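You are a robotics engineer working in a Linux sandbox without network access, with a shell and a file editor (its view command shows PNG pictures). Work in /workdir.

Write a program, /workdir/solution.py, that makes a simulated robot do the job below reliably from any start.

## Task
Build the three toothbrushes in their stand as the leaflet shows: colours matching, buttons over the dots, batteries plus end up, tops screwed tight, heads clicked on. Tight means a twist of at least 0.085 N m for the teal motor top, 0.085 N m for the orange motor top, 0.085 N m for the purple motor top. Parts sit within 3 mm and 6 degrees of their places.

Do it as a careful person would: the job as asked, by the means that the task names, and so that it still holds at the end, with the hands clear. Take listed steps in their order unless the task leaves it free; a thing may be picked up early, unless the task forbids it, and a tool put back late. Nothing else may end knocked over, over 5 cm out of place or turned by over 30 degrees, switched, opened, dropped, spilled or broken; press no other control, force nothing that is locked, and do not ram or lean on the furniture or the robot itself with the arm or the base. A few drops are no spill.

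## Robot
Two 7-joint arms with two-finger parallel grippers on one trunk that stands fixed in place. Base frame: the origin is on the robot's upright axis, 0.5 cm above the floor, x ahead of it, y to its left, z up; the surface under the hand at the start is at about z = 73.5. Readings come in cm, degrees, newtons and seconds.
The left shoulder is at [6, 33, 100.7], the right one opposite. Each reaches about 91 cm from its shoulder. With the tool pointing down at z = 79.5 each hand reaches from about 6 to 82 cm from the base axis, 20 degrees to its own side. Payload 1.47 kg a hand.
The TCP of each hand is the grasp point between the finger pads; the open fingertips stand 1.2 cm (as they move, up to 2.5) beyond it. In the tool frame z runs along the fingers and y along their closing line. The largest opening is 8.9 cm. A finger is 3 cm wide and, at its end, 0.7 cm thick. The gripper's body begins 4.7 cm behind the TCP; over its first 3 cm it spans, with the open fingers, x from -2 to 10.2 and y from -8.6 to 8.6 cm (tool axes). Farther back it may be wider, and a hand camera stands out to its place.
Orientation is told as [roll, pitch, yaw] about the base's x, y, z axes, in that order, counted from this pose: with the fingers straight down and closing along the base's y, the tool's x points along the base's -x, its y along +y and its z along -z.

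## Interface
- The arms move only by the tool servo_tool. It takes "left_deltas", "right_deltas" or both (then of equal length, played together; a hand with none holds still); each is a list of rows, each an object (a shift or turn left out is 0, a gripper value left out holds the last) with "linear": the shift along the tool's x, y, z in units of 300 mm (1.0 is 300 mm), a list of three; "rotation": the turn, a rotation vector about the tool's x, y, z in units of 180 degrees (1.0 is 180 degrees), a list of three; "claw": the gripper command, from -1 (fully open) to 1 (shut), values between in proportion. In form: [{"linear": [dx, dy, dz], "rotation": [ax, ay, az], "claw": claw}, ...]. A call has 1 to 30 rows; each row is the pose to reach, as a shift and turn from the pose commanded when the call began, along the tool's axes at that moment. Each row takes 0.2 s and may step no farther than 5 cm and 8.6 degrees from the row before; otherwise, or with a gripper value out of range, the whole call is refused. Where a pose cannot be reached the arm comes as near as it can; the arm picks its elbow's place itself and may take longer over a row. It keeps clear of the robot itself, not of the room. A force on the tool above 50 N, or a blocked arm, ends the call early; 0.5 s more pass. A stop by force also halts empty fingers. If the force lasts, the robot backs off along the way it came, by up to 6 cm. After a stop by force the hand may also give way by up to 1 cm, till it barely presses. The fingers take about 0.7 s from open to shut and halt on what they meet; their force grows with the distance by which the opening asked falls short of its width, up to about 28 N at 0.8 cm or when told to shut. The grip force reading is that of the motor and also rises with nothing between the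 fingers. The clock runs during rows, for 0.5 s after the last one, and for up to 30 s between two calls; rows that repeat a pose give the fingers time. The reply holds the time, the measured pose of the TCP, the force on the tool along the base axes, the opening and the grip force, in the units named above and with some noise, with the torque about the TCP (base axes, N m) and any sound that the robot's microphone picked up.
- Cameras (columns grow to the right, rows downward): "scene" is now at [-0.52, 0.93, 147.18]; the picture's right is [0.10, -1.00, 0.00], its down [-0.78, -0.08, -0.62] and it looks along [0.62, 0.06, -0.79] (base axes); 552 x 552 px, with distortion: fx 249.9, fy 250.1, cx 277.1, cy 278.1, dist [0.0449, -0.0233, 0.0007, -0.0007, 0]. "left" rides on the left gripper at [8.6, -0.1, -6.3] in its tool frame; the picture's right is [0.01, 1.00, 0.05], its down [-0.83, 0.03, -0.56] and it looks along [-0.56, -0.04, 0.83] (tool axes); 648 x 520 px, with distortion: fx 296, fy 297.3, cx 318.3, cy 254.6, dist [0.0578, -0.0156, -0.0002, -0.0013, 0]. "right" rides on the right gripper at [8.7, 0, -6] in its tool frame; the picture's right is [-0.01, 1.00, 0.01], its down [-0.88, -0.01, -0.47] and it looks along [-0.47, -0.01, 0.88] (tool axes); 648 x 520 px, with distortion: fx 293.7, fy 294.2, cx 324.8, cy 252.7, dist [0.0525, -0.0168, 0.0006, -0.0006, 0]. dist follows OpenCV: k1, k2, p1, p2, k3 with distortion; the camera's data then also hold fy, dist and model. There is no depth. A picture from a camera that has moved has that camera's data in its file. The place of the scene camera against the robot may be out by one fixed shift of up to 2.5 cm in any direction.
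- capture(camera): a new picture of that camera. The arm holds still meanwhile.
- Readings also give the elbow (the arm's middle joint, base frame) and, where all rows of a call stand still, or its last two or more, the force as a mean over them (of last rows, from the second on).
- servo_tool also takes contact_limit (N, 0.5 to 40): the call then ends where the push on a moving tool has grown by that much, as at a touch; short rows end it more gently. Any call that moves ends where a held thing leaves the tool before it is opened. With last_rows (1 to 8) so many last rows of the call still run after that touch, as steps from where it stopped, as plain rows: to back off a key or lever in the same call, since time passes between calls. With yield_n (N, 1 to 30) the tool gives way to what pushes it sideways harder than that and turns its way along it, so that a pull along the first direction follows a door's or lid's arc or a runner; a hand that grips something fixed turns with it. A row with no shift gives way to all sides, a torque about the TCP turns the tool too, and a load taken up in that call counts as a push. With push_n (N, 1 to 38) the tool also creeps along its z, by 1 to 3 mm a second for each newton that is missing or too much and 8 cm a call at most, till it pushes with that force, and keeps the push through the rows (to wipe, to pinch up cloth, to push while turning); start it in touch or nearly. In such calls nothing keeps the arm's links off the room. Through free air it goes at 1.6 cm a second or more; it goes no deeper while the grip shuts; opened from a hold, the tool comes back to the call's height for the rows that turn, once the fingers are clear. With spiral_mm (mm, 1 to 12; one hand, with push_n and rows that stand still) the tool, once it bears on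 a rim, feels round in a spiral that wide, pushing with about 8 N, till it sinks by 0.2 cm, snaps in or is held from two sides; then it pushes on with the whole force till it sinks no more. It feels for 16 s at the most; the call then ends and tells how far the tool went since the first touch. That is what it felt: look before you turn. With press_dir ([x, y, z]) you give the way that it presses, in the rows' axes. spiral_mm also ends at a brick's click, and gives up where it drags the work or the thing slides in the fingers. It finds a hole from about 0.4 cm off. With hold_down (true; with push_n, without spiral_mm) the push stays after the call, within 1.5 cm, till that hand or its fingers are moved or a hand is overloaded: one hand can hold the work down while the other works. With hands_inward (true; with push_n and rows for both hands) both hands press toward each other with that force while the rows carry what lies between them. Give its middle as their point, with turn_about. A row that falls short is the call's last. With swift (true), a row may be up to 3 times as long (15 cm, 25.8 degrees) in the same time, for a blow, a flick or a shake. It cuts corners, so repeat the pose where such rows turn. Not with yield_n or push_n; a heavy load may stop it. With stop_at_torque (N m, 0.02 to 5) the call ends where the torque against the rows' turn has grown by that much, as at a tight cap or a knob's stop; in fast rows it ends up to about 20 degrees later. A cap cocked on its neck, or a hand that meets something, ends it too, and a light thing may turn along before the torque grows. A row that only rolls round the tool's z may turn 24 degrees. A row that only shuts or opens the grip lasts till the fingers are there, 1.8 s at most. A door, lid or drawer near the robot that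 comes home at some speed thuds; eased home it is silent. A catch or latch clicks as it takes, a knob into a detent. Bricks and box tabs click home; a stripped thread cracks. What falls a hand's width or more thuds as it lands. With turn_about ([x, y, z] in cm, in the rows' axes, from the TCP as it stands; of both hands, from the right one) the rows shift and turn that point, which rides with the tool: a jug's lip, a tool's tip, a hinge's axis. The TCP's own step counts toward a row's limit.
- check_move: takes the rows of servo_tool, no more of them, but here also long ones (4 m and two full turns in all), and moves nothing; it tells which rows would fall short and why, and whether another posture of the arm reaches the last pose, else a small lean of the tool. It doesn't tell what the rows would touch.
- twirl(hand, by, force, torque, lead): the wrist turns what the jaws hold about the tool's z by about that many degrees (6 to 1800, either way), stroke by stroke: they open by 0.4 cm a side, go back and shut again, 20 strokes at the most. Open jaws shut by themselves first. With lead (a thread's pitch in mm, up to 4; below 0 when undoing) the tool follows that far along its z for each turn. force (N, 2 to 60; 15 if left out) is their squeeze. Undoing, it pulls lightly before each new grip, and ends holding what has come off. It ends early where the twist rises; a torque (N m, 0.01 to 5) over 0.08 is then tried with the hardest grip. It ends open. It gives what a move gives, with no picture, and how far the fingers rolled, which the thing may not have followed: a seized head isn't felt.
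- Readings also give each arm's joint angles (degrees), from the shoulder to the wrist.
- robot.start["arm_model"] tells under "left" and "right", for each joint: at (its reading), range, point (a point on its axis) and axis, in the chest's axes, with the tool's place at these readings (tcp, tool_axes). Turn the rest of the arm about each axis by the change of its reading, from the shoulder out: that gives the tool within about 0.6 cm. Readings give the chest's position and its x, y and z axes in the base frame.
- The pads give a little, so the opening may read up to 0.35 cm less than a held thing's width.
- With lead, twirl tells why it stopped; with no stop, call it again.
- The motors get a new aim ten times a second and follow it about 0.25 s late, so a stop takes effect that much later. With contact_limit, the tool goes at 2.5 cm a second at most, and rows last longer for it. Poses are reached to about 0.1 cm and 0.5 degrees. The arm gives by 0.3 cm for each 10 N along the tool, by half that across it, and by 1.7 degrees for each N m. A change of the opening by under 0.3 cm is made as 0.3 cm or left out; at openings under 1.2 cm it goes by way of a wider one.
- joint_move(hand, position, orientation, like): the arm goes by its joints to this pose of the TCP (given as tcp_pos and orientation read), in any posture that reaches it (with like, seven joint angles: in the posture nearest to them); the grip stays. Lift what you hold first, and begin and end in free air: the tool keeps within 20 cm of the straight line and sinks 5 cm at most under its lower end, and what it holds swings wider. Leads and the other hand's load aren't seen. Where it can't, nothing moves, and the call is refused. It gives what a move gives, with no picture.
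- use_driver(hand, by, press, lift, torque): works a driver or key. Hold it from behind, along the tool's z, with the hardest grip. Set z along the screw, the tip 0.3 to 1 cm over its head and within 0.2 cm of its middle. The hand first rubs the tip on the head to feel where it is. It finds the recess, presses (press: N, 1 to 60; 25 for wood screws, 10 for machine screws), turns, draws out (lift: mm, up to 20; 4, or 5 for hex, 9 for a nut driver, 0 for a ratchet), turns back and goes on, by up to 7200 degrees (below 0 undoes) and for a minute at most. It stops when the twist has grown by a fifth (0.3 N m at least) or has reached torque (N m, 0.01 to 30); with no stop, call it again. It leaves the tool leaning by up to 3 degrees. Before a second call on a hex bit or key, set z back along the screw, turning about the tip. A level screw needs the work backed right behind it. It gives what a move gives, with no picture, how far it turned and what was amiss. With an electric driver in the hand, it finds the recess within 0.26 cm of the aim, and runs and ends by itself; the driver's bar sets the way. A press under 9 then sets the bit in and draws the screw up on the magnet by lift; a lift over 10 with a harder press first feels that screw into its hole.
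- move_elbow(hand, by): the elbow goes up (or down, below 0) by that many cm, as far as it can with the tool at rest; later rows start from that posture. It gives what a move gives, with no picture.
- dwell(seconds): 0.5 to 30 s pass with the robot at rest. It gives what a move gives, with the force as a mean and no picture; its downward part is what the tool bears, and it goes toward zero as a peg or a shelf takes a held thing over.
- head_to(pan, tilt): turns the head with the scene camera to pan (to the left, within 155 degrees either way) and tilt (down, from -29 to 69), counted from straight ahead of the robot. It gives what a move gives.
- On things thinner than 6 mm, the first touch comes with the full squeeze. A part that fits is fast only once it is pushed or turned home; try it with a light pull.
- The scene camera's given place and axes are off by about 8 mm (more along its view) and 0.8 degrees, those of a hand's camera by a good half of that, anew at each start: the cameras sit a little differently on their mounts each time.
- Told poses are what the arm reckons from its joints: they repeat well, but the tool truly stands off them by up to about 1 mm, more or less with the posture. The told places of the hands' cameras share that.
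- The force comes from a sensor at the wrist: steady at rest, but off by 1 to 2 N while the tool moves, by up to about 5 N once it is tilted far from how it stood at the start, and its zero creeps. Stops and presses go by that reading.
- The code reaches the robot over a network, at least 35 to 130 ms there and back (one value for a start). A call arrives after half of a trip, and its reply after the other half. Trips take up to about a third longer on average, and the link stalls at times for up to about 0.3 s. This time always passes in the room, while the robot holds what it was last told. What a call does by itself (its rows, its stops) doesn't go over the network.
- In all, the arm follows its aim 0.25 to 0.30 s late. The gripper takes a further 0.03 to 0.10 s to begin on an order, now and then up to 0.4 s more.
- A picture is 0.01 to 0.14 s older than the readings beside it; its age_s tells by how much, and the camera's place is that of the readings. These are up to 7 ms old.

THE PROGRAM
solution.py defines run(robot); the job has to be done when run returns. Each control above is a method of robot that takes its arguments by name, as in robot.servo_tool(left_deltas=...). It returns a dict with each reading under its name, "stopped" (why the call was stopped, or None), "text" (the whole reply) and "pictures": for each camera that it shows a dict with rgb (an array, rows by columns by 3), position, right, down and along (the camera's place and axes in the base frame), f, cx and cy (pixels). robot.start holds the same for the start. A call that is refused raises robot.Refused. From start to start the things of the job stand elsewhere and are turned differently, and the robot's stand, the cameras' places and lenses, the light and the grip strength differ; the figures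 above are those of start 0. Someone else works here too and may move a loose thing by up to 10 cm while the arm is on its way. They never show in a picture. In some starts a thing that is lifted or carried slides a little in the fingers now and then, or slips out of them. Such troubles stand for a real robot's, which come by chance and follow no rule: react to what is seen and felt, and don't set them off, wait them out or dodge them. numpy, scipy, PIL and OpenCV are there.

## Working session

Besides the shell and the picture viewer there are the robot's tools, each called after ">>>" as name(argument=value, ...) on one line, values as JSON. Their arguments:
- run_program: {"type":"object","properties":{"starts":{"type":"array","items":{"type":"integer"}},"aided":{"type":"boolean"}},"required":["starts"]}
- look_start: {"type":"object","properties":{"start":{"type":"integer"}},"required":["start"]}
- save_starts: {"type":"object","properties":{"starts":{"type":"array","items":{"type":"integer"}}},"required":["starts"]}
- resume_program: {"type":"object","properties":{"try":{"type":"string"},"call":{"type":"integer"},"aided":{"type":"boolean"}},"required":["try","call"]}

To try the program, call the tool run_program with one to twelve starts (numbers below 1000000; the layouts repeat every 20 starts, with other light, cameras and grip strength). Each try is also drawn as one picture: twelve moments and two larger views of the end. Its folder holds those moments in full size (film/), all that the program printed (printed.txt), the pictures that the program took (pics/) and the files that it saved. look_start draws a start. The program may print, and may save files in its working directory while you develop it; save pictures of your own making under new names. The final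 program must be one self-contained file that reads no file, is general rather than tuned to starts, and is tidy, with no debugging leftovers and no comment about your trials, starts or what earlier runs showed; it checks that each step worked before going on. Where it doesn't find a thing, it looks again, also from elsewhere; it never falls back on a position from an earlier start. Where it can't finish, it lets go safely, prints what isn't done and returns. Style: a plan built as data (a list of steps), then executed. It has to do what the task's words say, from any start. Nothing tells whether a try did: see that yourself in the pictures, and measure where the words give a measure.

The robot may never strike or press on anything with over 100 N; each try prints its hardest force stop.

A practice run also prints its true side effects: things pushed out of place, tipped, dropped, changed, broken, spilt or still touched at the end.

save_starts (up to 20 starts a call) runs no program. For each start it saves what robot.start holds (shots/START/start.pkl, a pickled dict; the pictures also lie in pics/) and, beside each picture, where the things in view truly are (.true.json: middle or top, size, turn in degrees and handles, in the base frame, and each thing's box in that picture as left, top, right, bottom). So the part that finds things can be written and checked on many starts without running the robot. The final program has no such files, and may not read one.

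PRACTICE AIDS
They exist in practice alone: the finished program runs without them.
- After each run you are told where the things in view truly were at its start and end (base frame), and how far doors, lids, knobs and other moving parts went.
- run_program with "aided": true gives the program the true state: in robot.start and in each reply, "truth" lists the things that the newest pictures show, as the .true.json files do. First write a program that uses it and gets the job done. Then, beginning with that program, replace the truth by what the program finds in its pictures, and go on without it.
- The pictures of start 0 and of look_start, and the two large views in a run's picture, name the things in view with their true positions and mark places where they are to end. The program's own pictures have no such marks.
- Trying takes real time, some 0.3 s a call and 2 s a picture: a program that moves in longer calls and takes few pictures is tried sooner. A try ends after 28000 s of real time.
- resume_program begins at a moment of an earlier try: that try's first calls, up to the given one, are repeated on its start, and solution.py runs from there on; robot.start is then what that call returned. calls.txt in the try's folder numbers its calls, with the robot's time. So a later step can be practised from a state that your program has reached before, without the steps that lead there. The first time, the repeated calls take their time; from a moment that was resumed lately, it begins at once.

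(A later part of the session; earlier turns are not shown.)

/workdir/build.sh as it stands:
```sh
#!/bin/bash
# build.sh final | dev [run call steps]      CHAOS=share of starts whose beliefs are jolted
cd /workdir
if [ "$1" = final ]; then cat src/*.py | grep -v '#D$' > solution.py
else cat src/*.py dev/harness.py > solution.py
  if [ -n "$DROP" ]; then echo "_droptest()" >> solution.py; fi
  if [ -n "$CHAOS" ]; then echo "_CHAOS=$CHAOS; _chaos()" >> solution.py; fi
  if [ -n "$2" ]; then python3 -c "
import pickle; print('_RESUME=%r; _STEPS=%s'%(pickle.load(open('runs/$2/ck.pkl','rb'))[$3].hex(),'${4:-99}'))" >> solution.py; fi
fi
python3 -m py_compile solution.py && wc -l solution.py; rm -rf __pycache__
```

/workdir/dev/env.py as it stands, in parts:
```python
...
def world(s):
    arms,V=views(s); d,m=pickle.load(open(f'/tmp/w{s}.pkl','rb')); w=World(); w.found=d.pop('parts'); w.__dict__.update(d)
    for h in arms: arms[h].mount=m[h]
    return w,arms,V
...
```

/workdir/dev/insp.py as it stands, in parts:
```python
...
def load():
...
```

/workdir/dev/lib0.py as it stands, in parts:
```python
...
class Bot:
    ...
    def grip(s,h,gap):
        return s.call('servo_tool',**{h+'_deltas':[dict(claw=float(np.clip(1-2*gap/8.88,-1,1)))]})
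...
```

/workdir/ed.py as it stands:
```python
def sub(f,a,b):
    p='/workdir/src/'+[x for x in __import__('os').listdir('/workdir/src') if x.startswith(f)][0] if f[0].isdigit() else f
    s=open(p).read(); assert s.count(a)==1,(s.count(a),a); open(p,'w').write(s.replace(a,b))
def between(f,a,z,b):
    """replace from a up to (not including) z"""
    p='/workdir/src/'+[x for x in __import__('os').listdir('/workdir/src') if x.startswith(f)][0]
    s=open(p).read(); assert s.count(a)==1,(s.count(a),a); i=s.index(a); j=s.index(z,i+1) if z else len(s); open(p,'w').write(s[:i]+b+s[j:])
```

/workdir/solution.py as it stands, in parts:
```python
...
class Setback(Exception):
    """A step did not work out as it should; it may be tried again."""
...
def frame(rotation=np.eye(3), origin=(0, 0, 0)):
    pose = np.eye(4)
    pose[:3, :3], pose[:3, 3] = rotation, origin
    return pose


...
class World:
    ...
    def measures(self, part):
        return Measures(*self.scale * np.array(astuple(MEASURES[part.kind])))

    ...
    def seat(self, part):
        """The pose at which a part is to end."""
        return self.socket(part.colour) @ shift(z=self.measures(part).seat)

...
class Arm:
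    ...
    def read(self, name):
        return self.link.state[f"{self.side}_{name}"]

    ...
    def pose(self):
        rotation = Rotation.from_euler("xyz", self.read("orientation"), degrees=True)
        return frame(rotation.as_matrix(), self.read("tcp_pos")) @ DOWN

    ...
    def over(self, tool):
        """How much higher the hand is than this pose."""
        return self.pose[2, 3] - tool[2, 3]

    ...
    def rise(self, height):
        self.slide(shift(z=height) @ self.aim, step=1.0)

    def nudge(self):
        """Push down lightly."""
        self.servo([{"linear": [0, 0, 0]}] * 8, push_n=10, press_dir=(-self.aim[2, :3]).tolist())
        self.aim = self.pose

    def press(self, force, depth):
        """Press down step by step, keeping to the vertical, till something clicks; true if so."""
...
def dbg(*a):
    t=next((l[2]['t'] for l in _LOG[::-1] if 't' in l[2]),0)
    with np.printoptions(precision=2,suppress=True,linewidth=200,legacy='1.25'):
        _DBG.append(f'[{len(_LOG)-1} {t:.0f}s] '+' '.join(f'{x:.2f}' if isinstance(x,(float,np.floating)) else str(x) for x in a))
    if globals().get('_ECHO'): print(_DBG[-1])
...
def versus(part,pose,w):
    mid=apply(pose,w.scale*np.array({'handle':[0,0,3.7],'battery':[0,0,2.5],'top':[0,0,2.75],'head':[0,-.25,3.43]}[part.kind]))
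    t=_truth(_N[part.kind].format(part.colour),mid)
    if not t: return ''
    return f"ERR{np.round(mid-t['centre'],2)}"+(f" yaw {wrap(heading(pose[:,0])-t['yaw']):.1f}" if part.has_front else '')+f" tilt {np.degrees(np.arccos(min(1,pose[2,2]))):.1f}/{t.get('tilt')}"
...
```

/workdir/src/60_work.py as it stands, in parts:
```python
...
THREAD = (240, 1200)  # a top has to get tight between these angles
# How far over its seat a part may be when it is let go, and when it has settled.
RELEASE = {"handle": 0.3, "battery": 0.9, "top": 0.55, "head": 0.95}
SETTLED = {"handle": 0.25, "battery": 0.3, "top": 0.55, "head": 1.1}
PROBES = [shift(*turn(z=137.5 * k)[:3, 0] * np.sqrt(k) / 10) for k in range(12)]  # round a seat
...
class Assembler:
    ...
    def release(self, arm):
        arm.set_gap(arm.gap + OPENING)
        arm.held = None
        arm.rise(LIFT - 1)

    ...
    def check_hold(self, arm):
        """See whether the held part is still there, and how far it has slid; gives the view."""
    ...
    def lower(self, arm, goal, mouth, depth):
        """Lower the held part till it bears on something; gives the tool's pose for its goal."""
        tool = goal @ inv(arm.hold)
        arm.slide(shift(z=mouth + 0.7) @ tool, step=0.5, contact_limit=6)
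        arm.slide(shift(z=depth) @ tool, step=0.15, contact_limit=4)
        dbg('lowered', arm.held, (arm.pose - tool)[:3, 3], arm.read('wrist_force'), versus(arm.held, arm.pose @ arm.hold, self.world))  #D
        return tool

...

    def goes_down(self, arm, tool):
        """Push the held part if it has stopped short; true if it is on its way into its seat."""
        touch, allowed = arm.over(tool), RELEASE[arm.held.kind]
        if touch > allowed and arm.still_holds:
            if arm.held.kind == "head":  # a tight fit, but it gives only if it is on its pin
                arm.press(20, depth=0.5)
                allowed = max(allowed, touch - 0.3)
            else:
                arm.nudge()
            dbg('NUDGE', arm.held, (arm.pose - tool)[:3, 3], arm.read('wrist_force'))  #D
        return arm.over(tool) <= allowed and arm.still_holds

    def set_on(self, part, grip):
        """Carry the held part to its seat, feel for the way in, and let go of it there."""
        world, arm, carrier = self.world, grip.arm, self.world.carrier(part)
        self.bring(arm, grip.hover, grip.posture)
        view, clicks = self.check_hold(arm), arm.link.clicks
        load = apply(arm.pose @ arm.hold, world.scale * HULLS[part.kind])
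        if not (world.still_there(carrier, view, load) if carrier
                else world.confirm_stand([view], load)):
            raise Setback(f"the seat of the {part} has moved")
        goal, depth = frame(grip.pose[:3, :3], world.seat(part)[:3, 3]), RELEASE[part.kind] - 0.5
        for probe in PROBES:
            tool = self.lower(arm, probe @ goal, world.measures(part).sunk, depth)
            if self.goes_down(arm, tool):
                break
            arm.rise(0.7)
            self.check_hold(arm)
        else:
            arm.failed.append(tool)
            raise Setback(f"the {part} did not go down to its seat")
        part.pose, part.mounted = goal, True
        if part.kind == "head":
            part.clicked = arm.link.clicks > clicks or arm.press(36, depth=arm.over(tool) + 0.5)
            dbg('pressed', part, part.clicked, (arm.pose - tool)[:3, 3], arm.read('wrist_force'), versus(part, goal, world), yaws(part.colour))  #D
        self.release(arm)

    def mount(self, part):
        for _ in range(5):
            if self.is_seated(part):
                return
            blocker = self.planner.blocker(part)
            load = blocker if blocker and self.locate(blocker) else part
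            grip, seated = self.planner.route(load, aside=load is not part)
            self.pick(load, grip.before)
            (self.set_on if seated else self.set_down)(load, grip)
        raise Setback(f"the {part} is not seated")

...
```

```bash
cd /workdir && python3 - <<'E'
from ed import *
sub('60','''# How far over its seat a part may be when it is let go, and when it has settled.
RELEASE = {"handle": 0.3, "battery": 0.9, "top": 0.55, "head": 0.95}
''','''# How far over its seat a part is lowered, may be when it is let go, and may be once it has settled.
LOWERED = {"handle": -0.2, "battery": 0.4, "top": 0.05, "head": 0.45}
RELEASE = {"handle": 0.8, "battery": 1.5, "top": 0.55, "head": 0.95}
''')
between('60','    def goes_down(','    def set_on(','''    def goes_in(self, arm, tool, misses):
        """Nudge the held part if it has stopped short; true if it is on its way into its seat.

        The more often it stops short, the likelier it is that it has only slid in the fingers.
        """
        allowed = RELEASE[arm.held.kind]
        if arm.over(tool) > allowed and arm.still_holds:
            arm.nudge()
            dbg('NUDGE', arm.held, (arm.pose - tool)[:3, 3], arm.read('wrist_force'))  #D
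        return arm.over(tool) <= allowed + 0.06 * misses and arm.still_holds

    def goes_on(self, arm, tool, clicks):
        """Press the held head home if it gives, as it does only on its pin; true if it is on."""
        head, touch, allowed = arm.held, arm.over(tool), RELEASE["head"]
        if touch > allowed and arm.still_holds:
            arm.press(20, depth=0.5)
            dbg('NUDGE', arm.held, (arm.pose - tool)[:3, 3], arm.read('wrist_force'))  #D
        gives = arm.over(tool) <= max(allowed, touch - 0.3) and arm.still_holds
        head.clicked = arm.link.clicks > clicks or gives and arm.press(36, arm.over(tool) + 0.5)
        dbg('pressed', head, head.clicked, (arm.pose - tool)[:3, 3], arm.read('wrist_force'), versus(head, arm.pose @ arm.hold, self.world))  #D
        beside_pin = arm.over(tool) < 0.15  # it gets that far down without a click only there
        return head.clicked or gives and not beside_pin

''')
between('60','        goal, depth = frame(grip.pose','    def mount(','''        goal = frame(grip.pose[:3, :3], world.seat(part)[:3, 3])
        for misses, probe in enumerate(PROBES):
            tool = self.lower(arm, probe @ goal, world.measures(part).sunk, LOWERED[part.kind])
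            if (self.goes_on(arm, tool, clicks) if part.kind == "head"
                    else self.goes_in(arm, tool, misses)):
                part.pose, part.mounted = goal, True
                self.release(arm)
                return
            arm.rise(0.7)
            self.check_hold(arm)
        arm.failed.append(tool)
        raise Setback(f"the {part} did not go down to its seat")

''')
E
./build.sh dev && echo "_holdtest()" >> solution.py && sed -n '/def goes_in/,/def mount/p' src/60_work.py
```

```text
1998 solution.py
    def goes_in(self, arm, tool, misses):
        """Nudge the held part if it has stopped short; true if it is on its way into its seat.

        The more often it stops short, the likelier it is that it has only slid in the fingers.
        """
        allowed = RELEASE[arm.held.kind]
        if arm.over(tool) > allowed and arm.still_holds:
            arm.nudge()
            dbg('NUDGE', arm.held, (arm.pose - tool)[:3, 3], arm.read('wrist_force'))  #D
        return arm.over(tool) <= allowed + 0.06 * misses and arm.still_holds

    def goes_on(self, arm, tool, clicks):
        """Press the held head home if it gives, as it does only on its pin; true if it is on."""
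        head, touch, allowed = arm.held, arm.over(tool), RELEASE["head"]
        if touch > allowed and arm.still_holds:
            arm.press(20, depth=0.5)
            dbg('NUDGE', arm.held, (arm.pose - tool)[:3, 3], arm.read('wrist_force'))  #D
        gives = arm.over(tool) <= max(allowed, touch - 0.3) and arm.still_holds
        head.clicked = arm.link.clicks > clicks or gives and arm.press(36, arm.over(tool) + 0.5)
        dbg('pressed', head, head.clicked, (arm.pose - tool)[:3, 3], arm.read('wrist_force'), versus(head, arm.pose @ arm.hold, self.world))  #D
        beside_pin = arm.over(tool) < 0.15  # it gets that far down without a click only there
        return head.clicked or gives and not beside_pin

    def set_on(self, part, grip):
        """Carry the held part to its seat, feel for the way in, and let go of it there."""
        world, arm, carrier = self.world, grip.arm, self.world.carrier(part)
        self.bring(arm, grip.hover, grip.posture)
        view, clicks = self.check_hold(arm), arm.link.clicks
        load = apply(arm.pose @ arm.hold, world.scale * HULLS[part.kind])
        if not (world.still_there(carrier, view, load) if carrier
                else world.confirm_stand([view], load)):
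            raise Setback(f"the seat of the {part} has moved")
        goal = frame(grip.pose[:3, :3], world.seat(part)[:3, 3])
        for misses, probe in enumerate(PROBES):
            tool = self.lower(arm, probe @ goal, world.measures(part).sunk, LOWERED[part.kind])
            if (self.goes_on(arm, tool, clicks) if part.kind == "head"
                    else self.goes_in(arm, tool, misses)):
                part.pose, part.mounted = goal, True
                self.release(arm)
                return
            arm.rise(0.7)
            self.check_hold(arm)
        arm.failed.append(tool)
        raise Setback(f"the {part} did not go down to its seat")

    def mount(self, part):
```

```bash
cd /workdir && python3 - <<'E'
from ed import *
sub('60','''        beside_pin = arm.over(tool) < 0.15  # it gets that far down without a click only there
''','''        beside_pin = -0.35 < arm.over(tool) < 0.15  # as low as its seat, yet with no click
''')
E
./build.sh dev && echo "_holdtest()" >> solution.py
```

```text
1998 solution.py
```

>>> run_program(starts=[223,224,245,246,248,251], aided=true)

```text
start 223: the simulator could not run this start; take another

start 224: the simulator could not run this start; take another

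start 245: the simulator could not run this start; take another

start 246: the simulator could not run this start; take another

start 248: the simulator could not run this start; take another

start 251: the simulator could not run this start; take another
```

```bash
cd /workdir; df -h /workdir /tmp | cat; free -m; du -sh runs data pics shots 2>/dev/null; ls runs | tail -8; ps aux --sort=-rss | head -6 | cut -c1-160; tail -3 solution.py; python3 -c "import solution; print('imports ok')"; rm -rf __pycache__
```

```text
Filesystem      Size  Used Avail Use% Mounted on
/dev/vda        252G  6.6G   75G   9% /
/dev/vda        252G  6.6G   75G   9% /
               total        used        free      shared  buff/cache   available
Mem:            3984         296        3719          13         186        3688
Swap:              0           0           0
5.0G	runs
152M	data
5.5M	pics
107M	shots
031_start4083
032_start212
033_start223
033_start224
033_start232
033_start233
033_start236
033_start237
USER       PID %CPU %MEM    VSZ   RSS TTY      STAT START   TIME COMMAND
root         1  0.6  0.3  67188 14800 ?        S<Ll 07:41   4:48 /process_api --firecracker-init --addr 0.0.0.0:2024 --max-ws-buffer-size 32768 --block-local-co
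agent      450  0.0  0.1   6640  4624 ?        Ss   07:41   0:00 bash /dev/fd/3
agent    11056  0.0  0.1   7112  4204 ?        R    20:28   0:00 ps aux --sort=-rss
agent    11046  0.0  0.0   6640  3756 ?        S    20:28   0:00 bash /dev/fd/3
    _p=print
    globals().update(print=lambda t,*a:None if t.startswith('Could') else _p(t[:80]))
_holdtest()
imports ok
```

>>> run_program(starts=[263,264], aided=true)

```text
start 263: the program ran to its end; ended at 1206 s after 784 calls; force stops 0; side effects: none; picture: runs/035_start263/film.png
truly, at the start (base frame, cm): toothbrush stand middle [53.3, -8.6, 75.1], turned -14.0 degrees; teal toothbrush handle middle [52.0, 13.5, 76.8], turned -5.0 degrees; toothbrush battery middle [77.3, 26.4, 75.7], turned 139.0 degrees; orange toothbrush handle middle [48.1, 34.2, 76.8], turned 156.0 degrees; toothbrush battery middle [45.7, 19.0, 75.7], turned -175.0 degrees; purple toothbrush handle middle [76.2, 22.0, 76.8], turned -155.0 degrees; toothbrush battery middle [71.4, 10.8, 75.7], turned 158.0 degrees; teal motor top middle [39.6, -35.0, 74.4], turned 174.0 degrees; teal brush head middle [60.9, -21.0, 77.7], turned -126.0 degrees; orange motor top middle [45.0, -28.3, 74.5], turned 148.0 degrees; orange brush head middle [59.6, -25.0, 77.7], turned -128.0 degrees; purple motor top middle [76.5, -11.7, 74.5], turned 142.0 degrees; purple brush head middle [55.7, -28.7, 77.7], turned -127.0 degrees; peg block middle [58.8, -27.0, 74.5], turned -123.0 degrees; battery block middle [65.7, 21.7, 74.2], turned -54.0 degrees
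truly, at the end (base frame, cm): toothbrush stand middle [53.3, -8.6, 75.1], turned -14.0 degrees; teal toothbrush handle middle [46.5, -6.5, 78.4], turned -14.0 degrees; orange toothbrush handle middle [53.4, -8.3, 78.4], turned -15.0 degrees; purple toothbrush handle middle [60.2, -10.0, 78.4], turned -15.0 degrees; teal motor top middle [46.5, -6.5, 83.7], turned 142.0 degrees; teal brush head middle [46.5, -6.7, 88.1], turned -15.0 degrees; orange motor top middle [53.4, -8.3, 83.7], turned 150.0 degrees; orange brush head middle [53.3, -8.5, 88.2], turned -15.0 degrees; purple motor top middle [60.2, -10.0, 83.7], turned -149.0 degrees; purple brush head middle [60.2, -10.2, 88.1], turned -14.0 degrees; peg block middle [58.8, -27.0, 74.5], turned -123.0 degrees
All done.

start 264: the program ran to its end; ended at 1341 s after 842 calls; force stops 0; side effects: none; picture: runs/035_start264/film.png
truly, at the start (base frame, cm): toothbrush stand middle [47.4, -4.5, 76.6], turned 101.0 degrees; teal toothbrush handle middle [63.2, -16.4, 78.6], turned 119.0 degrees; toothbrush battery middle [66.0, 0.4, 77.4], turned -125.0 degrees; orange toothbrush handle middle [50.9, 25.2, 78.6], turned -35.0 degrees; toothbrush battery middle [70.0, 23.7, 77.4], turned 94.0 degrees; purple toothbrush handle middle [61.6, 7.5, 78.6], turned 41.0 degrees; toothbrush battery middle [59.8, 36.3, 77.4], turned 87.0 degrees; teal motor top middle [42.2, -37.4, 75.9], turned 172.0 degrees; teal brush head middle [51.2, -24.5, 79.6], turned -87.0 degrees; orange motor top middle [44.6, -26.3, 75.9], turned 171.0 degrees; orange brush head middle [57.7, -34.5, 79.6], turned -36.0 degrees; purple motor top middle [71.9, -16.5, 75.9], turned -97.0 degrees; purple brush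 head middle [52.7, -29.8, 79.6], turned -69.0 degrees; peg block middle [54.8, -29.7, 76.0], turned -74.0 degrees; battery block middle [62.6, 22.9, 75.6], turned -65.0 degrees
truly, at the end (base frame, cm): toothbrush stand middle [47.4, -4.5, 76.6], turned 101.0 degrees; teal toothbrush handle middle [48.5, -12.4, 80.3], turned 101.0 degrees; orange toothbrush handle middle [46.9, -4.5, 80.3], turned 100.0 degrees; purple toothbrush handle middle [45.4, 3.3, 80.3], turned 101.0 degrees; teal motor top middle [48.5, -12.4, 86.4], turned -81.0 degrees; teal brush head middle [48.7, -12.4, 91.4], turned 101.0 degrees; orange motor top middle [46.9, -4.5, 86.4], turned -93.0 degrees; orange brush head middle [47.1, -4.5, 91.4], turned 101.0 degrees; purple motor top middle [45.4, 3.3, 86.4], turned -153.0 degrees; purple brush head middle [45.6, 3.3, 91.5], turned 100.0 degrees; peg block middle [54.8, -29.7, 76.0], turned -74.0 degrees
All done.
```

```bash
cd /workdir && ./sm 035 "HOLDJOLT|SETBACK|SLID|NUDGE|STOP|HEARD|CRASH|pressed|fingertips" 170
```

```text
=== 035_start263
[156 224s] HOLDJOLT teal handle [0.   0.   0.64]
[187 271s] HOLDJOLT purple battery [0.   0.   0.57]
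[599 952s] HOLDJOLT purple head [0.   0.   0.25]
[618 981s] NUDGE purple head [-0.    0.03  0.85] [0.1, -0.2, 0.0]
[628 996s] pressed purple head True [-0.05 -0.07  0.03] [0.4, -0.3, -0.7] ERR[-0.06 -0.13  0.1 ] yaw -0.4 tilt 0.4/0
[644 1022s] HOLDJOLT orange head [0.   0.   0.33]
[666 1054s] NUDGE orange head [0.02 0.01 0.42] [0.0, -0.4, 0.0]
[666 1054s] pressed orange head True [0.02 0.01 0.42] [0.0, -0.4, 0.0] ERR[ 0.01 -0.01  0.39] yaw 0.6 tilt 0.1/1
[682 1080s] HOLDJOLT teal head [ 0.32 -0.22  0.68]
[706 1113s] NUDGE teal head [0.02 0.05 2.09] [0.0, -0.6, 2.2]
[706 1113s] pressed teal head False [0.02 0.05 2.09] [0.0, -0.6, 2.2] ERR[0.07 0.26 0.76] yaw 0.8 tilt 0.1/0
[718 1127s] NUDGE teal head [ 0.09 -0.09  2.07] [0.2, -0.2, 1.8]
[718 1127s] pressed teal head False [ 0.09 -0.09  2.07] [0.2, -0.2, 1.8] ERR[0.07 0.29 0.74] yaw 0.7 tilt 0.1/0
[730 1142s] NUDGE teal head [-0.08 -0.04  2.07] [0.8, 0.1, 0.0]
[730 1142s] pressed teal head False [-0.08 -0.04  2.07] [0.8, 0.1, 0.0] ERR[0.09 0.23 0.74] yaw 0.7 tilt 0.1/0
[741 1156s] NUDGE teal head [-0.05 -0.07  1.21] [-0.1, 0.0, -0.1]
[749 1168s] pressed teal head True [-0.07 -0.16  0.6 ] [0.4, -0.4, 0.3] ERR[0.07 0.19 0.67] yaw 0.7 tilt 0.2/1
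=== 035_start264
[126 183s] HOLDJOLT orange handle [0.   0.   0.34]
[690 1117s] HOLDJOLT teal head [0.   0.   0.45]
[712 1153s] NUDGE teal head [0.05 0.02 1.05] [0.0, 1.5, 1.2]
[720 1165s] pressed teal head True [-0.04 -0.03  0.46] [0.3, 1.3, 1.4] ERR[0.05 0.02 0.44] yaw 0.0 tilt 0.3/0
[735 1189s] HOLDJOLT orange head [0.  0.  0.4]
[756 1219s] NUDGE orange head [0.01 0.01 0.94] [0.0, 1.4, 1.2]
[765 1233s] pressed orange head True [-0.03 -0.01  0.25] [0.1, 1.4, 3.1] ERR[0.07 0.03 0.23] yaw 0.2 tilt 0.1/0
[781 1256s] HOLDJOLT purple head [0.   0.   0.34]
[803 1292s] NUDGE purple head [-0.02  0.04  0.88] [0.3, 1.4, 0.9]
[809 1300s] pressed purple head True [-0.07  0.02  0.44] [0.4, 1.2, 1.4] ERR[ 0.04 -0.01  0.32] yaw 1.2 tilt 0.1/0
```

>>> run_program(starts=[223,224,265,266,268,271], aided=true)

```text
start 223: the program ran to its end; ended at 1599 s after 1013 calls; force stops 0; side effects: none; picture: runs/036_start223/film.png
truly, at the start (base frame, cm): toothbrush stand middle [53.3, -8.6, 75.1], turned -14.0 degrees; teal toothbrush handle middle [52.0, 13.5, 76.8], turned -5.0 degrees; toothbrush battery middle [77.3, 26.4, 75.7], turned 139.0 degrees; orange toothbrush handle middle [48.1, 34.2, 76.8], turned 156.0 degrees; toothbrush battery middle [45.7, 19.0, 75.7], turned -175.0 degrees; purple toothbrush handle middle [76.2, 22.0, 76.8], turned -155.0 degrees; toothbrush battery middle [71.4, 10.8, 75.7], turned 158.0 degrees; teal motor top middle [39.6, -35.0, 74.4], turned 174.0 degrees; teal brush head middle [60.9, -21.0, 77.7], turned -126.0 degrees; orange motor top middle [45.0, -28.3, 74.5], turned 148.0 degrees; orange brush head middle [59.6, -25.0, 77.7], turned -128.0 degrees; purple motor top middle [76.5, -11.7, 74.5],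 turned 142.0 degrees; purple brush head middle [55.7, -28.7, 77.7], turned -127.0 degrees; peg block middle [58.8, -27.0, 74.5], turned -123.0 degrees; battery block middle [65.7, 21.7, 74.2], turned -54.0 degrees
truly, at the end (base frame, cm): toothbrush stand middle [43.2, -17.2, 75.1], turned -135.0 degrees; teal toothbrush handle middle [48.5, -12.5, 78.4], turned -135.0 degrees; orange toothbrush handle middle [43.5, -17.5, 78.4], turned -135.0 degrees; purple toothbrush handle middle [38.5, -22.5, 78.4], turned -135.0 degrees; teal motor top middle [48.5, -12.5, 83.7], turned -10.0 degrees; teal brush head middle [48.4, -12.3, 88.2], turned -136.0 degrees; orange motor top middle [43.5, -17.5, 83.7], turned -44.0 degrees; orange brush head middle [43.4, -17.3, 88.2], turned -135.0 degrees; purple motor top middle [38.5, -22.5, 83.7], turned -166.0 degrees; purple brush head middle [38.3, -22.3, 88.1], turned -135.0 degrees; peg block middle [58.8, -27.0, 74.5], turned -123.0 degrees
All done.

start 224: the program ran to its end; ended at 1506 s after 994 calls; force stops 0; side effects: none; picture: runs/036_start224/film.png
truly, at the start (base frame, cm): toothbrush stand middle [47.4, -4.5, 76.6], turned 101.0 degrees; teal toothbrush handle middle [63.2, -16.4, 78.6], turned 119.0 degrees; toothbrush battery middle [66.0, 0.4, 77.4], turned -125.0 degrees; orange toothbrush handle middle [50.9, 25.2, 78.6], turned -35.0 degrees; toothbrush battery middle [70.0, 23.7, 77.4], turned 94.0 degrees; purple toothbrush handle middle [61.6, 7.5, 78.6], turned 41.0 degrees; toothbrush battery middle [59.8, 36.3, 77.4], turned 87.0 degrees; teal motor top middle [42.2, -37.4, 75.9], turned 172.0 degrees; teal brush head middle [51.2, -24.5, 79.6], turned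 -87.0 degrees; orange motor top middle [44.6, -26.3, 75.9], turned 171.0 degrees; orange brush head middle [57.7, -34.5, 79.6], turned -36.0 degrees; purple motor top middle [71.9, -16.5, 75.9], turned -97.0 degrees; purple brush head middle [52.7, -29.8, 79.6], turned -69.0 degrees; peg block middle [54.8, -29.7, 76.0], turned -74.0 degrees; battery block middle [62.6, 22.9, 75.6], turned -65.0 degrees
truly, at the end (base frame, cm): toothbrush stand middle [47.4, -4.4, 76.6], turned 101.0 degrees; teal toothbrush handle middle [48.6, -12.4, 80.3], turned 101.0 degrees; orange toothbrush handle middle [47.0, -4.5, 80.3], turned 101.0 degrees; purple toothbrush handle middle [45.5, 3.3, 80.3], turned 101.0 degrees; teal motor top middle [48.6, -12.4, 86.4], turned -82.0 degrees; teal brush head middle [48.8, -12.4, 91.4], turned 101.0 degrees; orange motor top middle [47.0, -4.5, 86.4], turned -90.0 degrees; orange brush head middle [47.3, -4.4, 91.4], turned 101.0 degrees; purple motor top middle [45.5, 3.3, 86.4], turned -154.0 degrees; purple brush head middle [45.7, 3.4, 91.4], turned 101.0 degrees; peg block middle [54.8, -29.7, 76.0], turned -74.0 degrees
All done.

start 265: the program ran to its end; ended at 1475 s after 884 calls; force stops 0; side effects: none; picture: runs/036_start265/film.png
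truly, at the start (base frame, cm): toothbrush stand middle [34.1, -11.9, 74.9], turned -52.0 degrees; teal toothbrush handle middle [43.6, 26.6, 76.8], turned -9.0 degrees; toothbrush battery middle [31.6, 31.8, 75.6], turned -45.0 degrees; orange toothbrush handle middle [32.5, 19.0, 76.8], turned -7.0 degrees; toothbrush battery middle [25.6, 11.5, 75.6], turned 179.0 degrees; purple toothbrush handle middle [36.3, 24.2, 76.8], turned -38.0 degrees; toothbrush battery middle [37.5, 16.1, 75.6], turned 80.0 degrees; teal motor top middle [32.7, -31.0, 74.2], turned -135.0 degrees; teal brush head middle [51.2, -28.1, 77.7], turned -113.0 degrees; orange motor top middle [53.9, -4.1, 74.2], turned -127.0 degrees; orange brush head middle [53.1, -25.5, 77.7], turned -108.0 degrees; purple motor top middle [53.1, -15.7, 74.2], turned -110.0 degrees; purple brush head middle [51.3, -31.6, 77.7], turned -131.0 degrees; peg block middle [51.4, -28.2, 74.2], turned -113.0 degrees; battery block middle [54.1, 16.4, 73.9], turned -81.0 degrees; leaflet middle [72.5, 1.5, 86.3], turned -90.0 degrees
truly, at the end (base frame, cm): toothbrush stand middle [34.1, -11.8, 74.9], turned -52.0 degrees; teal toothbrush handle middle [29.7, -5.4, 78.5], turned -52.0 degrees; orange toothbrush handle middle [34.4, -11.6, 78.5], turned -54.0 degrees; purple toothbrush handle middle [39.2, -17.7, 78.5], turned -54.0 degrees; teal motor top middle [29.7, -5.4, 84.3], turned -8.0 degrees; teal brush head middle [29.5, -5.6, 89.2], turned -53.0 degrees; orange motor top middle [34.4, -11.6, 84.3], turned -82.0 degrees; orange brush head middle [34.3, -11.7, 89.2], turned -52.0 degrees; purple motor top middle [39.2, -17.7, 84.3], turned -57.0 degrees; purple brush head middle [39.0, -17.8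, 89.2], turned -53.0 degrees; peg block middle [51.4, -28.2, 74.2], turned -113.0 degrees
All done.

start 266: the program ran to its end; ended at 1660 s after 1067 calls; force stops 0; side effects: none; picture: runs/036_start266/film.png
truly, at the start (base frame, cm): toothbrush stand middle [36.5, 1.4, 75.8], turned 104.0 degrees; teal toothbrush handle middle [52.0, 37.6, 77.7], turned -158.0 degrees; toothbrush battery middle [48.6, 4.7, 76.5], turned 96.0 degrees; orange toothbrush handle middle [50.8, -2.3, 77.7], turned -151.0 degrees; toothbrush battery middle [39.9, 27.9, 76.5], turned 18.0 degrees; purple toothbrush handle middle [54.1, -5.7, 77.7], turned 137.0 degrees; toothbrush battery middle [45.9, -5.1, 76.5], turned -157.0 degrees; teal motor top middle [49.5, -18.8, 75.2], turned -132.0 degrees; teal brush head middle [60.1, -22.6, 78.7], turned -88.0 degrees; orange motor top middle [48.6, 12.0, 75.2], turned 15.0 degrees; orange brush head middle [60.0, -12.5, 78.7], turned -93.0 degrees; purple motor top middle [55.2, -36.1, 75.2], turned 47.0 degrees; purple brush head middle [61.6, -15.2, 78.7], turned -88.0 degrees; battery block middle [51.3, 23.6, 74.9], turned -85.0 degrees; peg block middle [61.7, -18.1, 75.3], turned -89.0 degrees; leaflet middle [80.8, -11.5, 87.3], turned -77.0 degrees
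truly, at the end (base frame, cm): toothbrush stand middle [36.6, 1.3, 75.8], turned 103.0 degrees; teal toothbrush handle middle [37.9, -6.1, 79.3], turned 105.0 degrees; orange toothbrush handle middle [36.2, 1.1, 79.3], turned 101.0 degrees; purple toothbrush handle middle [34.5, 8.3, 79.3], turned 104.0 degrees; teal motor top middle [37.9, -6.1, 84.9], turned -174.0 degrees; teal brush head middle [38.1, -6.0, 89.5], turned 103.0 degrees; orange motor top middle [36.2, 1.1, 84.9], turned -174.0 degrees; orange brush head middle [36.4, 1.2, 89.5], turned 98.0 degrees; purple motor top middle [34.5, 8.3, 84.9], turned -169.0 degrees; purple brush head middle [34.7, 8.4, 89.5], turned 104.0 degrees; battery block middle [51.3, 23.6, 74.9], turned -85.0 degrees
All done.

start 268: the program ran to its end; ended at 1496 s after 897 calls; force stops 0; side effects: none; picture: runs/036_start268/film.png
truly, at the start (base frame, cm): toothbrush stand middle [61.0, -3.1, 74.9], turned -61.0 degrees; teal toothbrush handle middle [44.8, 9.5, 76.7], turned 51.0 degrees; toothbrush battery middle [35.3, 17.1, 75.6], turned 47.0 degrees; orange toothbrush handle middle [49.2, 11.2, 76.7], turned 28.0 degrees; toothbrush battery middle [63.4, 10.6, 75.6], turned -39.0 degrees; purple toothbrush handle middle [38.3, -6.0, 76.7], turned -60.0 degrees; toothbrush battery middle [46.8, -6.3, 75.6], turned 91.0 degrees; teal motor top middle [53.4, -16.7, 74.3], turned -76.0 degrees; teal brush head middle [53.6, -23.0, 77.7], turned -79.0 degrees; orange motor top middle [72.8, -43.2, 74.3], turned 84.0 degrees; orange brush head middle [59.5, -31.4, 77.7], turned -71.0 degrees; purple motor top middle [42.6, -38.1, 74.3], turned -71.0 degrees; purple brush head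 middle [58.5, -27.4, 77.7], turned -54.0 degrees; peg block middle [57.5, -28.8, 74.4], turned -70.0 degrees; battery block middle [64.9, 23.9, 75.5], turned -76.0 degrees
truly, at the end (base frame, cm): toothbrush stand middle [61.1, -3.1, 74.9], turned -62.0 degrees; teal toothbrush handle middle [57.9, 3.4, 78.2], turned -60.0 degrees; orange toothbrush handle middle [61.4, -2.9, 78.2], turned -61.0 degrees; purple toothbrush handle middle [64.9, -9.3, 78.2], turned -62.0 degrees; teal motor top middle [57.9, 3.4, 83.7], turned 12.0 degrees; teal brush head middle [57.8, 3.3, 88.2], turned -61.0 degrees; orange motor top middle [61.4, -2.9, 83.7], turned 67.0 degrees; orange brush head middle [61.2, -3.0, 88.2], turned -62.0 degrees; purple motor top middle [64.9, -9.3, 83.7], turned 60.0 degrees; purple brush head middle [64.7, -9.4, 88.2], turned -63.0 degrees; peg block middle [57.5, -28.8, 74.4], turned -70.0 degrees
All done.

start 271: the program ran to its end; ended at 1787 s after 1156 calls; force stops 0; side effects: none; picture: runs/036_start271/film.png
truly, at the start (base frame, cm): toothbrush stand middle [61.6, -7.0, 76.1], turned -18.0 degrees; teal toothbrush handle middle [86.4, 5.5, 78.0], turned 66.0 degrees; toothbrush battery middle [69.0, 27.3, 76.9], turned -72.0 degrees; orange toothbrush handle middle [64.4, 31.8, 78.0], turned -24.0 degrees; toothbrush battery middle [64.6, 3.2, 76.9], turned 129.0 degrees; purple toothbrush handle middle [57.4, 21.8, 78.0], turned 67.0 degrees; toothbrush battery middle [70.5, 15.6, 76.9], turned -35.0 degrees; teal motor top middle [82.3, -35.9, 75.5], turned -101.0 degrees; teal brush head middle [62.2, -27.5, 79.0], turned -125.0 degrees; orange motor top middle [51.1, -31.9, 75.5], turned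 157.0 degrees; orange brush head middle [64.7, -21.5, 79.0], turned -123.0 degrees; purple motor top middle [74.6, -20.4, 75.5], turned -159.0 degrees; purple brush head middle [59.1, -30.3, 79.0], turned -118.0 degrees; peg block middle [62.7, -25.0, 75.6], turned -127.0 degrees
truly, at the end (base frame, cm): toothbrush stand middle [61.7, -7.0, 76.1], turned -18.0 degrees; teal toothbrush handle middle [54.8, -4.3, 79.6], turned -19.0 degrees; orange toothbrush handle middle [61.8, -6.6, 79.6], turned -18.0 degrees; purple toothbrush handle middle [68.8, -9.0, 79.6], turned -20.0 degrees; teal motor top middle [54.8, -4.3, 85.2], turned -77.0 degrees; teal brush head middle [54.7, -4.5, 89.9], turned -19.0 degrees; orange motor top middle [61.8, -6.6, 85.2], turned 135.0 degrees; orange brush head middle [61.7, -6.8, 89.9], turned -18.0 degrees; purple motor top middle [68.8, -9.0, 85.2], turned 141.0 degrees; purple brush head middle [68.8, -9.2, 89.9], turned -13.0 degrees
All done.
```

```bash
cd /workdir && ./sm 036_start223 "HOLDJOLT|SETBACK|SLID|NUDGE|STOP|HEARD|CRASH|pressed|fingertips|REFUSED" 170; ./py - <<'E'
import pickle
L=pickle.load(open('/workdir/runs/036_start223/log.pkl','rb')); last=None
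for i,(n,k,r) in enumerate(L):
    for t in r.get('truth') or []:
        if t['name']=='toothbrush stand':
            s=(t['centre'],t['yaw'])
            if last is None or abs(s[1]-last[1])>1.5 or max(abs(a-b) for a,b in zip(s[0],last[0]))>.25: print(i,n,r['t'],s); last=s
E
```

```text
=== 036_start223
[156 236s] HOLDJOLT teal handle [0.   0.   0.64]
[173 261s] NUDGE teal handle [0.06 0.03 2.32] [-3.5, 3.1, 10.0]
[179 269s] NUDGE teal handle [ 0.02 -0.07  2.31] [-2.0, 1.7, 10.4]
[185 277s] NUDGE teal handle [-0.06  0.15  2.31] [-1.8, 1.4, 10.6]
[191 285s] NUDGE teal handle [-0.11 -0.07  2.29] [-2.1, -0.2, 8.9]
[197 293s] NUDGE teal handle [0.17 0.03 2.31] [-0.7, -0.1, 9.2]
[203 301s] NUDGE teal handle [-0.2   0.14  2.32] [-1.2, 0.9, 9.1]
[209 309s] NUDGE teal handle [ 0.05 -0.19  2.32] [-0.3, -1.8, 9.6]
[215 317s] NUDGE teal handle [0.08 0.26 2.3 ] [0.4, -2.2, 10.0]
[221 326s] NUDGE teal handle [-0.31 -0.    2.28] [-1.2, -0.9, 10.3]
[227 334s] NUDGE teal handle [ 0.17 -0.01  2.31] [-2.2, 2.3, 10.1]
[233 342s] NUDGE teal handle [-0.16  0.4   1.93] [-2.6, 4.6, 9.7]
[239 350s] NUDGE teal handle [-0.12 -0.12  1.53] [-3.4, 2.5, 7.7]
[242 352s] SETBACK the teal handle did not go down to its seat
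[261 384s] SLID teal handle [ 0.15  0.29 11.56] [-0.69  0.    0.01] -9.00 before ERR[ 0.13 -0.19  0.67] yaw 13.2 tilt 0.0/12 after ERR[ 0.03 -0.09  0.63] yaw 13.2 tilt 9.
[544 894s] HEARD thud, thud
[544 894s] STOP joint_move stopped (right hand): the held thing left the tool; the commanded pose is now the measured one
[544 894s] SETBACK the arm stopped (right hand): the held thing left the tool; the commanded pose is now the measured one
[616 984s] REFUSED joint_move it found no way there; nothing moved [ 46.81  28.19   0.76 135.14 -14.87 -48.7    4.27]
[722 1160s] REFUSED joint_move it found no way there; nothing moved [ 51.76  53.31  -3.46  73.73 -42.15 114.55 143.75]
[815 1328s] HOLDJOLT purple head [0.   0.   0.48]
[836 1360s] NUDGE purple head [0.03 0.02 1.09] [0.1, -0.1, 0.0]
[843 1370s] pressed purple head True [-0.12 -0.05  0.57] [0.5, -0.3, 0.2] ERR[-0.05  0.02  0.64] yaw 0.0 tilt 0.2/0
[858 1392s] HOLDJOLT orange head [0.   0.   0.59]
[878 1422s] NUDGE orange head [-0.03  0.02  0.9 ] [0.1, -0.3, 0.1]
[883 1430s] pressed orange head True [-0.05 -0.    0.57] [0.0, -0.2, 0.2] ERR[-0.1  -0.02  0.55] yaw -0.1 tilt 0.1/1
[898 1449s] HOLDJOLT teal head [ 0.27 -0.19  0.  ]
[920 1478s] NUDGE teal head [ 0.01 -0.04  1.39] [0.1, -0.1, 0.2]
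[920 1478s] pressed teal head False [ 0.01 -0.04  1.39] [0.1, -0.1, 0.2] ERR[ 0.18 -0.27 -0.03] yaw 1.0 tilt 0.0/0
[932 1494s] NUDGE teal head [-0.04  0.01  1.4 ] [0.1, -0.3, 0.3]
[932 1494s] pressed teal head False [-0.04  0.01  1.4 ] [0.1, -0.3, 0.3] ERR[ 0.16 -0.25  0.07] yaw 0.8 tilt 0.1/0
[945 1511s] NUDGE teal head [-0.05 -0.07  1.38] [0.2, 0.1, 2.1]
[945 1511s] pressed teal head False [-0.05 -0.07  1.38] [0.2, 0.1, 2.1] ERR[ 0.13 -0.23  0.06] yaw 0.7 tilt 0.1/0
[958 1528s] NUDGE teal head [ 0.02 -0.03  1.35] [0.3, -0.3, 1.8]
[958 1528s] pressed teal head False [ 0.02 -0.03  1.35] [0.3, -0.3, 1.8] ERR[ 0.19 -0.21  0.02] yaw 0.7 tilt 0.2/0
[970 1544s] NUDGE teal head [-0.05 -0.05  1.38] [0.1, -0.3, 1.8]
[970 1544s] pressed teal head False [-0.05 -0.05  1.38] [0.1, -0.3, 1.8] ERR[ 0.12 -0.21  0.06] yaw 0.7 tilt 0.1/0
[982 1560s] pressed teal head True [-0.08 -0.02  0.05] [0.6, -0.3, 0.3] ERR[ 0.18 -0.27  0.03] yaw 0.7 tilt 0.1/0
0 start 0.0 ([53.3, -8.6, 75.1], -14.0)
243 servo_tool 355.2 ([51.8, -8.7, 78.6], -18.0)
246 joint_move 360.4 ([42.2, -18.5, 79.5], -134.0)
249 joint_move 364.2 ([43.3, -17.3, 75.1], -135.0)
```

```bash
cd /workdir && for s in 266 271; do ./sm 036_start$s "HOLDJOLT .* head|SETBACK|pressed|inspect .* head|squared" 170; done; ./sm 036_start224 "SETBACK|SLID|NUDGE .* top" 170;  ./sm 036_start26[58] "SETBACK|SLID" 170
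```

```text
=== 036_start266
[513 836s] SETBACK joint_move was refused: it found no way there; nothing moved
[657 1075s] HOLDJOLT teal head [-0.28 -0.01  0.  ]
[679 1110s] pressed teal head False [-0.02 -0.01  1.45] [-0.8, -0.5, 1.1] ERR[ 0.36  0.02 -0.02] yaw -0.8 tilt 0.1/0
[691 1127s] pressed teal head False [ 0.02 -0.04  1.44] [-0.8, 0.1, 3.3] ERR[ 0.43  0.05 -0.03] yaw -0.7 tilt 0.1/0
[703 1142s] pressed teal head False [-0.01  0.01  1.46] [-0.5, -0.3, 3.5] ERR[ 0.39  0.08 -0.01] yaw -0.8 tilt 0.3/0
[715 1158s] pressed teal head False [-0.05 -0.02  1.42] [-0.5, -0.1, 3.3] ERR[ 0.34  0.04 -0.05] yaw -0.8 tilt 0.2/0
[727 1174s] pressed teal head False [ 0.   -0.03  1.43] [-0.3, -0.4, 3.2] ERR[ 0.39  0.06 -0.04] yaw 0.1 tilt 0.1/0
[739 1189s] pressed teal head False [-0.06 -0.03  1.42] [-0.4, -0.5, 3.2] ERR[ 0.41  0.07 -0.05] yaw 0.1 tilt 0.2/0
[751 1205s] pressed teal head False [-0.02 -0.03  1.43] [-0.7, -0.4, 3.1] ERR[ 0.4   0.03 -0.04] yaw 0.1 tilt 0.1/0
[767 1229s] pressed teal head False [-0.04 -0.13 -0.07] [-0.7, -0.2, 2.5] ERR[ 0.42  0.07 -0.04] yaw 0.2 tilt 0.1/0
[786 1257s] pressed teal head True [-0.11 -0.16 -0.09] [-0.1, 0.0, 1.0] ERR[ 0.34 -0.02 -0.06] yaw 0.1 tilt 0.1/1
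[795 1271s] inspect teal head [-0.02  0.09 -0.05] [-0.36 -0.22  3.52]
[801 1284s] HOLDJOLT orange head [-0.02 -0.34  0.  ]
[823 1316s] pressed orange head False [ 0.05 -0.    1.53] [0.1, 0.0, 2.5] ERR[0.   0.29 0.06] yaw -0.7 tilt 0.2/0
[836 1334s] pressed orange head False [-0.11 -0.1   1.53] [0.0, 0.0, 0.7] ERR[-0.04  0.26  0.06] yaw -0.8 tilt 0.2/0
[848 1350s] pressed orange head False [-0.05 -0.    1.54] [-0.1, -0.1, 2.7] ERR[0.02 0.35 0.07] yaw -0.7 tilt 0.2/0
[860 1366s] pressed orange head False [-0.07 -0.02  1.54] [0.0, -0.1, 2.6] ERR[-0.02  0.32  0.07] yaw -0.7 tilt 0.1/0
[872 1382s] pressed orange head False [-0.05 -0.1   1.52] [-0.1, 0.4, 2.4] ERR[0.   0.27 0.05] yaw 0.3 tilt 0.0/0
[884 1398s] pressed orange head False [-0.05 -0.06  1.54] [-0.4, -0.3, 0.7] ERR[-0.01  0.31  0.07] yaw 0.2 tilt 0.1/0
[896 1414s] pressed orange head False [-0.02 -0.07  1.54] [-0.1, 0.0, 0.5] ERR[0.07 0.26 0.07] yaw 0.2 tilt 0.1/0
[908 1429s] pressed orange head False [-0.04 -0.02  1.52] [-0.1, 0.0, 2.1] ERR[-0.01  0.25  0.05] yaw 0.2 tilt 0.0/0
[920 1445s] pressed orange head False [-0.05  0.03  1.52] [-0.2, -0.2, 2.2] ERR[-0.04  0.32  0.05] yaw 0.2 tilt 0.2/0
[932 1461s] pressed orange head False [-0.01 -0.03  1.52] [-0.2, 0.0, 2.4] ERR[-0.04  0.29  0.05] yaw 0.2 tilt 0.1/0
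[948 1485s] pressed orange head False [-0.06 -0.02  0.03] [-0.1, -0.2, 2.3] ERR[0.02 0.31 0.06] yaw 0.3 tilt 0.1/1
[968 1515s] pressed orange head True [-0.06 -0.16  0.01] [-0.5, 0.7, 0.9] ERR[-0.02  0.26  0.04] yaw -0.4 tilt 0.1/1
[977 1527s] inspect orange head [-0.    0.09 -0.05] [-0.2   0.13 -0.05]
[983 1540s] HOLDJOLT purple head [0.  0.  0.5]
[1013 1588s] pressed purple head True [-0.05  0.    0.44] [0.1, 0.1, 0.8] ERR[ 0.09 -0.07  0.47] yaw -0.7 tilt 0.2/0
[1023 1603s] inspect purple head [-0.03  0.05  0.02] [-0.22  0.01  0.38]
[1044 1635s] squared [(-174.0, 84.9, 0), (101.0, 79.3, 0), (103.0, 75.8, 0)]
=== 036_start271
[456 736s] squared [(140.0, 85.2, 0), (-20.0, 79.6, 0), (-18.0, 76.1, 0)]
[745 1210s] HOLDJOLT purple head [-0.17 -0.31  0.  ]
[768 1241s] pressed purple head False [0.04 0.03 1.48] [-0.7, 0.4, 2.3] ERR[ 0.33 -0.24  0.05] yaw -0.7 tilt 0.1/0
[783 1260s] pressed purple head False [-0.03 -0.04  1.48] [-0.9, 0.5, 2.2] ERR[ 0.39 -0.24  0.05] yaw -0.5 tilt 0.1/0
[797 1278s] pressed purple head False [-0.03 -0.02  1.5 ] [-0.8, 0.3, 2.3] ERR[ 0.37 -0.23  0.07] yaw -0.4 tilt 0.1/0
[811 1296s] pressed purple head False [-0.05  0.03  1.48] [-1.0, 0.4, 0.4] ERR[ 0.34 -0.2   0.05] yaw -0.4 tilt 0.2/0
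[831 1324s] pressed purple head False [-0.21 -0.07  0.  ] [-0.8, 0.4, 0.7] ERR[ 0.27 -0.17  0.07] yaw -0.5 tilt 0.2/0
[844 1342s] pressed purple head False [-0.05 -0.03  1.48] [-0.9, 0.3, 2.1] ERR[ 0.34 -0.22  0.05] yaw -0.6 tilt 0.1/0
[857 1359s] pressed purple head False [-0.1  -0.02  1.48] [-0.6, 0.2, 0.5] ERR[ 0.33 -0.15  0.05] yaw -0.6 tilt 0.1/0
[872 1378s] pressed purple head False [-0.03 -0.01  1.49] [-1.0, 0.2, 2.0] ERR[ 0.33 -0.21  0.06] yaw 0.4 tilt 0.2/0
[885 1395s] pressed purple head False [-0.07 -0.05  1.47] [-0.8, 0.3, 0.3] ERR[ 0.38 -0.22  0.04] yaw 0.4 tilt 0.3/0
[904 1422s] pressed purple head False [-0.09 -0.09 -0.03] [-0.9, 0.5, 2.0] ERR[ 0.34 -0.15  0.04] yaw -0.4 tilt 0.3/1
[918 1441s] pressed purple head False [-0.04 -0.05  1.48] [-0.5, 0.2, 0.8] ERR[ 0.29 -0.21  0.05] yaw -0.4 tilt 0.1/1
[931 1459s] pressed purple head False [-0.04 -0.03  1.48] [-0.5, 0.4, 0.2] ERR[ 0.36 -0.2   0.05] yaw -0.4 tilt 0.1/1
[934 1461s] SETBACK the purple head did not go down to its seat
[990 1548s] pressed purple head True [-0.06  0.01 -0.12] [0.3, 0.3, 0.4] ERR[ 0.01 -0.14 -0.05] yaw -0.8 tilt 0.1/0
[999 1561s] inspect purple head [-0.07 -0.   -0.05] [-0.34  0.28  0.68]
[1006 1574s] HOLDJOLT orange head [0.   0.   0.62]
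[1036 1619s] pressed orange head True [0.03 0.03 0.55] [-0.9, 0.1, 1.7] ERR[ 0.03 -0.18  0.62] yaw -0.5 tilt 0.4/0
[1045 1632s] inspect orange head [ 0.02  0.04 -0.08] [-0.26 -0.02 -0.15]
[1051 1646s] HOLDJOLT teal head [-0.29  0.19  0.  ]
[1073 1678s] pressed teal head False [ 0.01 -0.02  1.52] [-0.8, 0.4, 1.9] ERR[-0.06 -0.46  0.09] yaw 0.5 tilt 0.1/0
[1086 1694s] pressed teal head False [-0.03 -0.04  1.5 ] [-1.1, 0.4, 1.7] ERR[-0.07 -0.42  0.07] yaw 0.5 tilt 0.1/0
[1106 1723s] pressed teal head True [-0.02 -0.08  0.02] [-0.7, 0.3, 0.0] ERR[-0.07 -0.44  0.09] yaw 0.4 tilt 0.2/0
[1115 1736s] inspect teal head [ 0.    0.01 -0.03] [-0.27  0.01  0.17]
[1130 1755s] squared [(141.0, 85.2, 0), (-20.0, 79.6, 0), (-18.0, 76.1, 0)]
=== 036_start224
[204 317s] SETBACK the teal battery slipped out of the fingers
[820 1277s] SETBACK the orange head slipped out of the fingers
[893 1368s] SLID orange head [0.33 0.48 5.16] [-0.1   0.    0.23] -1.00 before ERR[ 0.02 -0.    0.2 ] yaw -0.0 tilt 0.1/0 after ERR[-0.02 -0.01 -0.03] yaw -0.0 tilt 0.9/0
=== 036_start265
=== 036_start268
```

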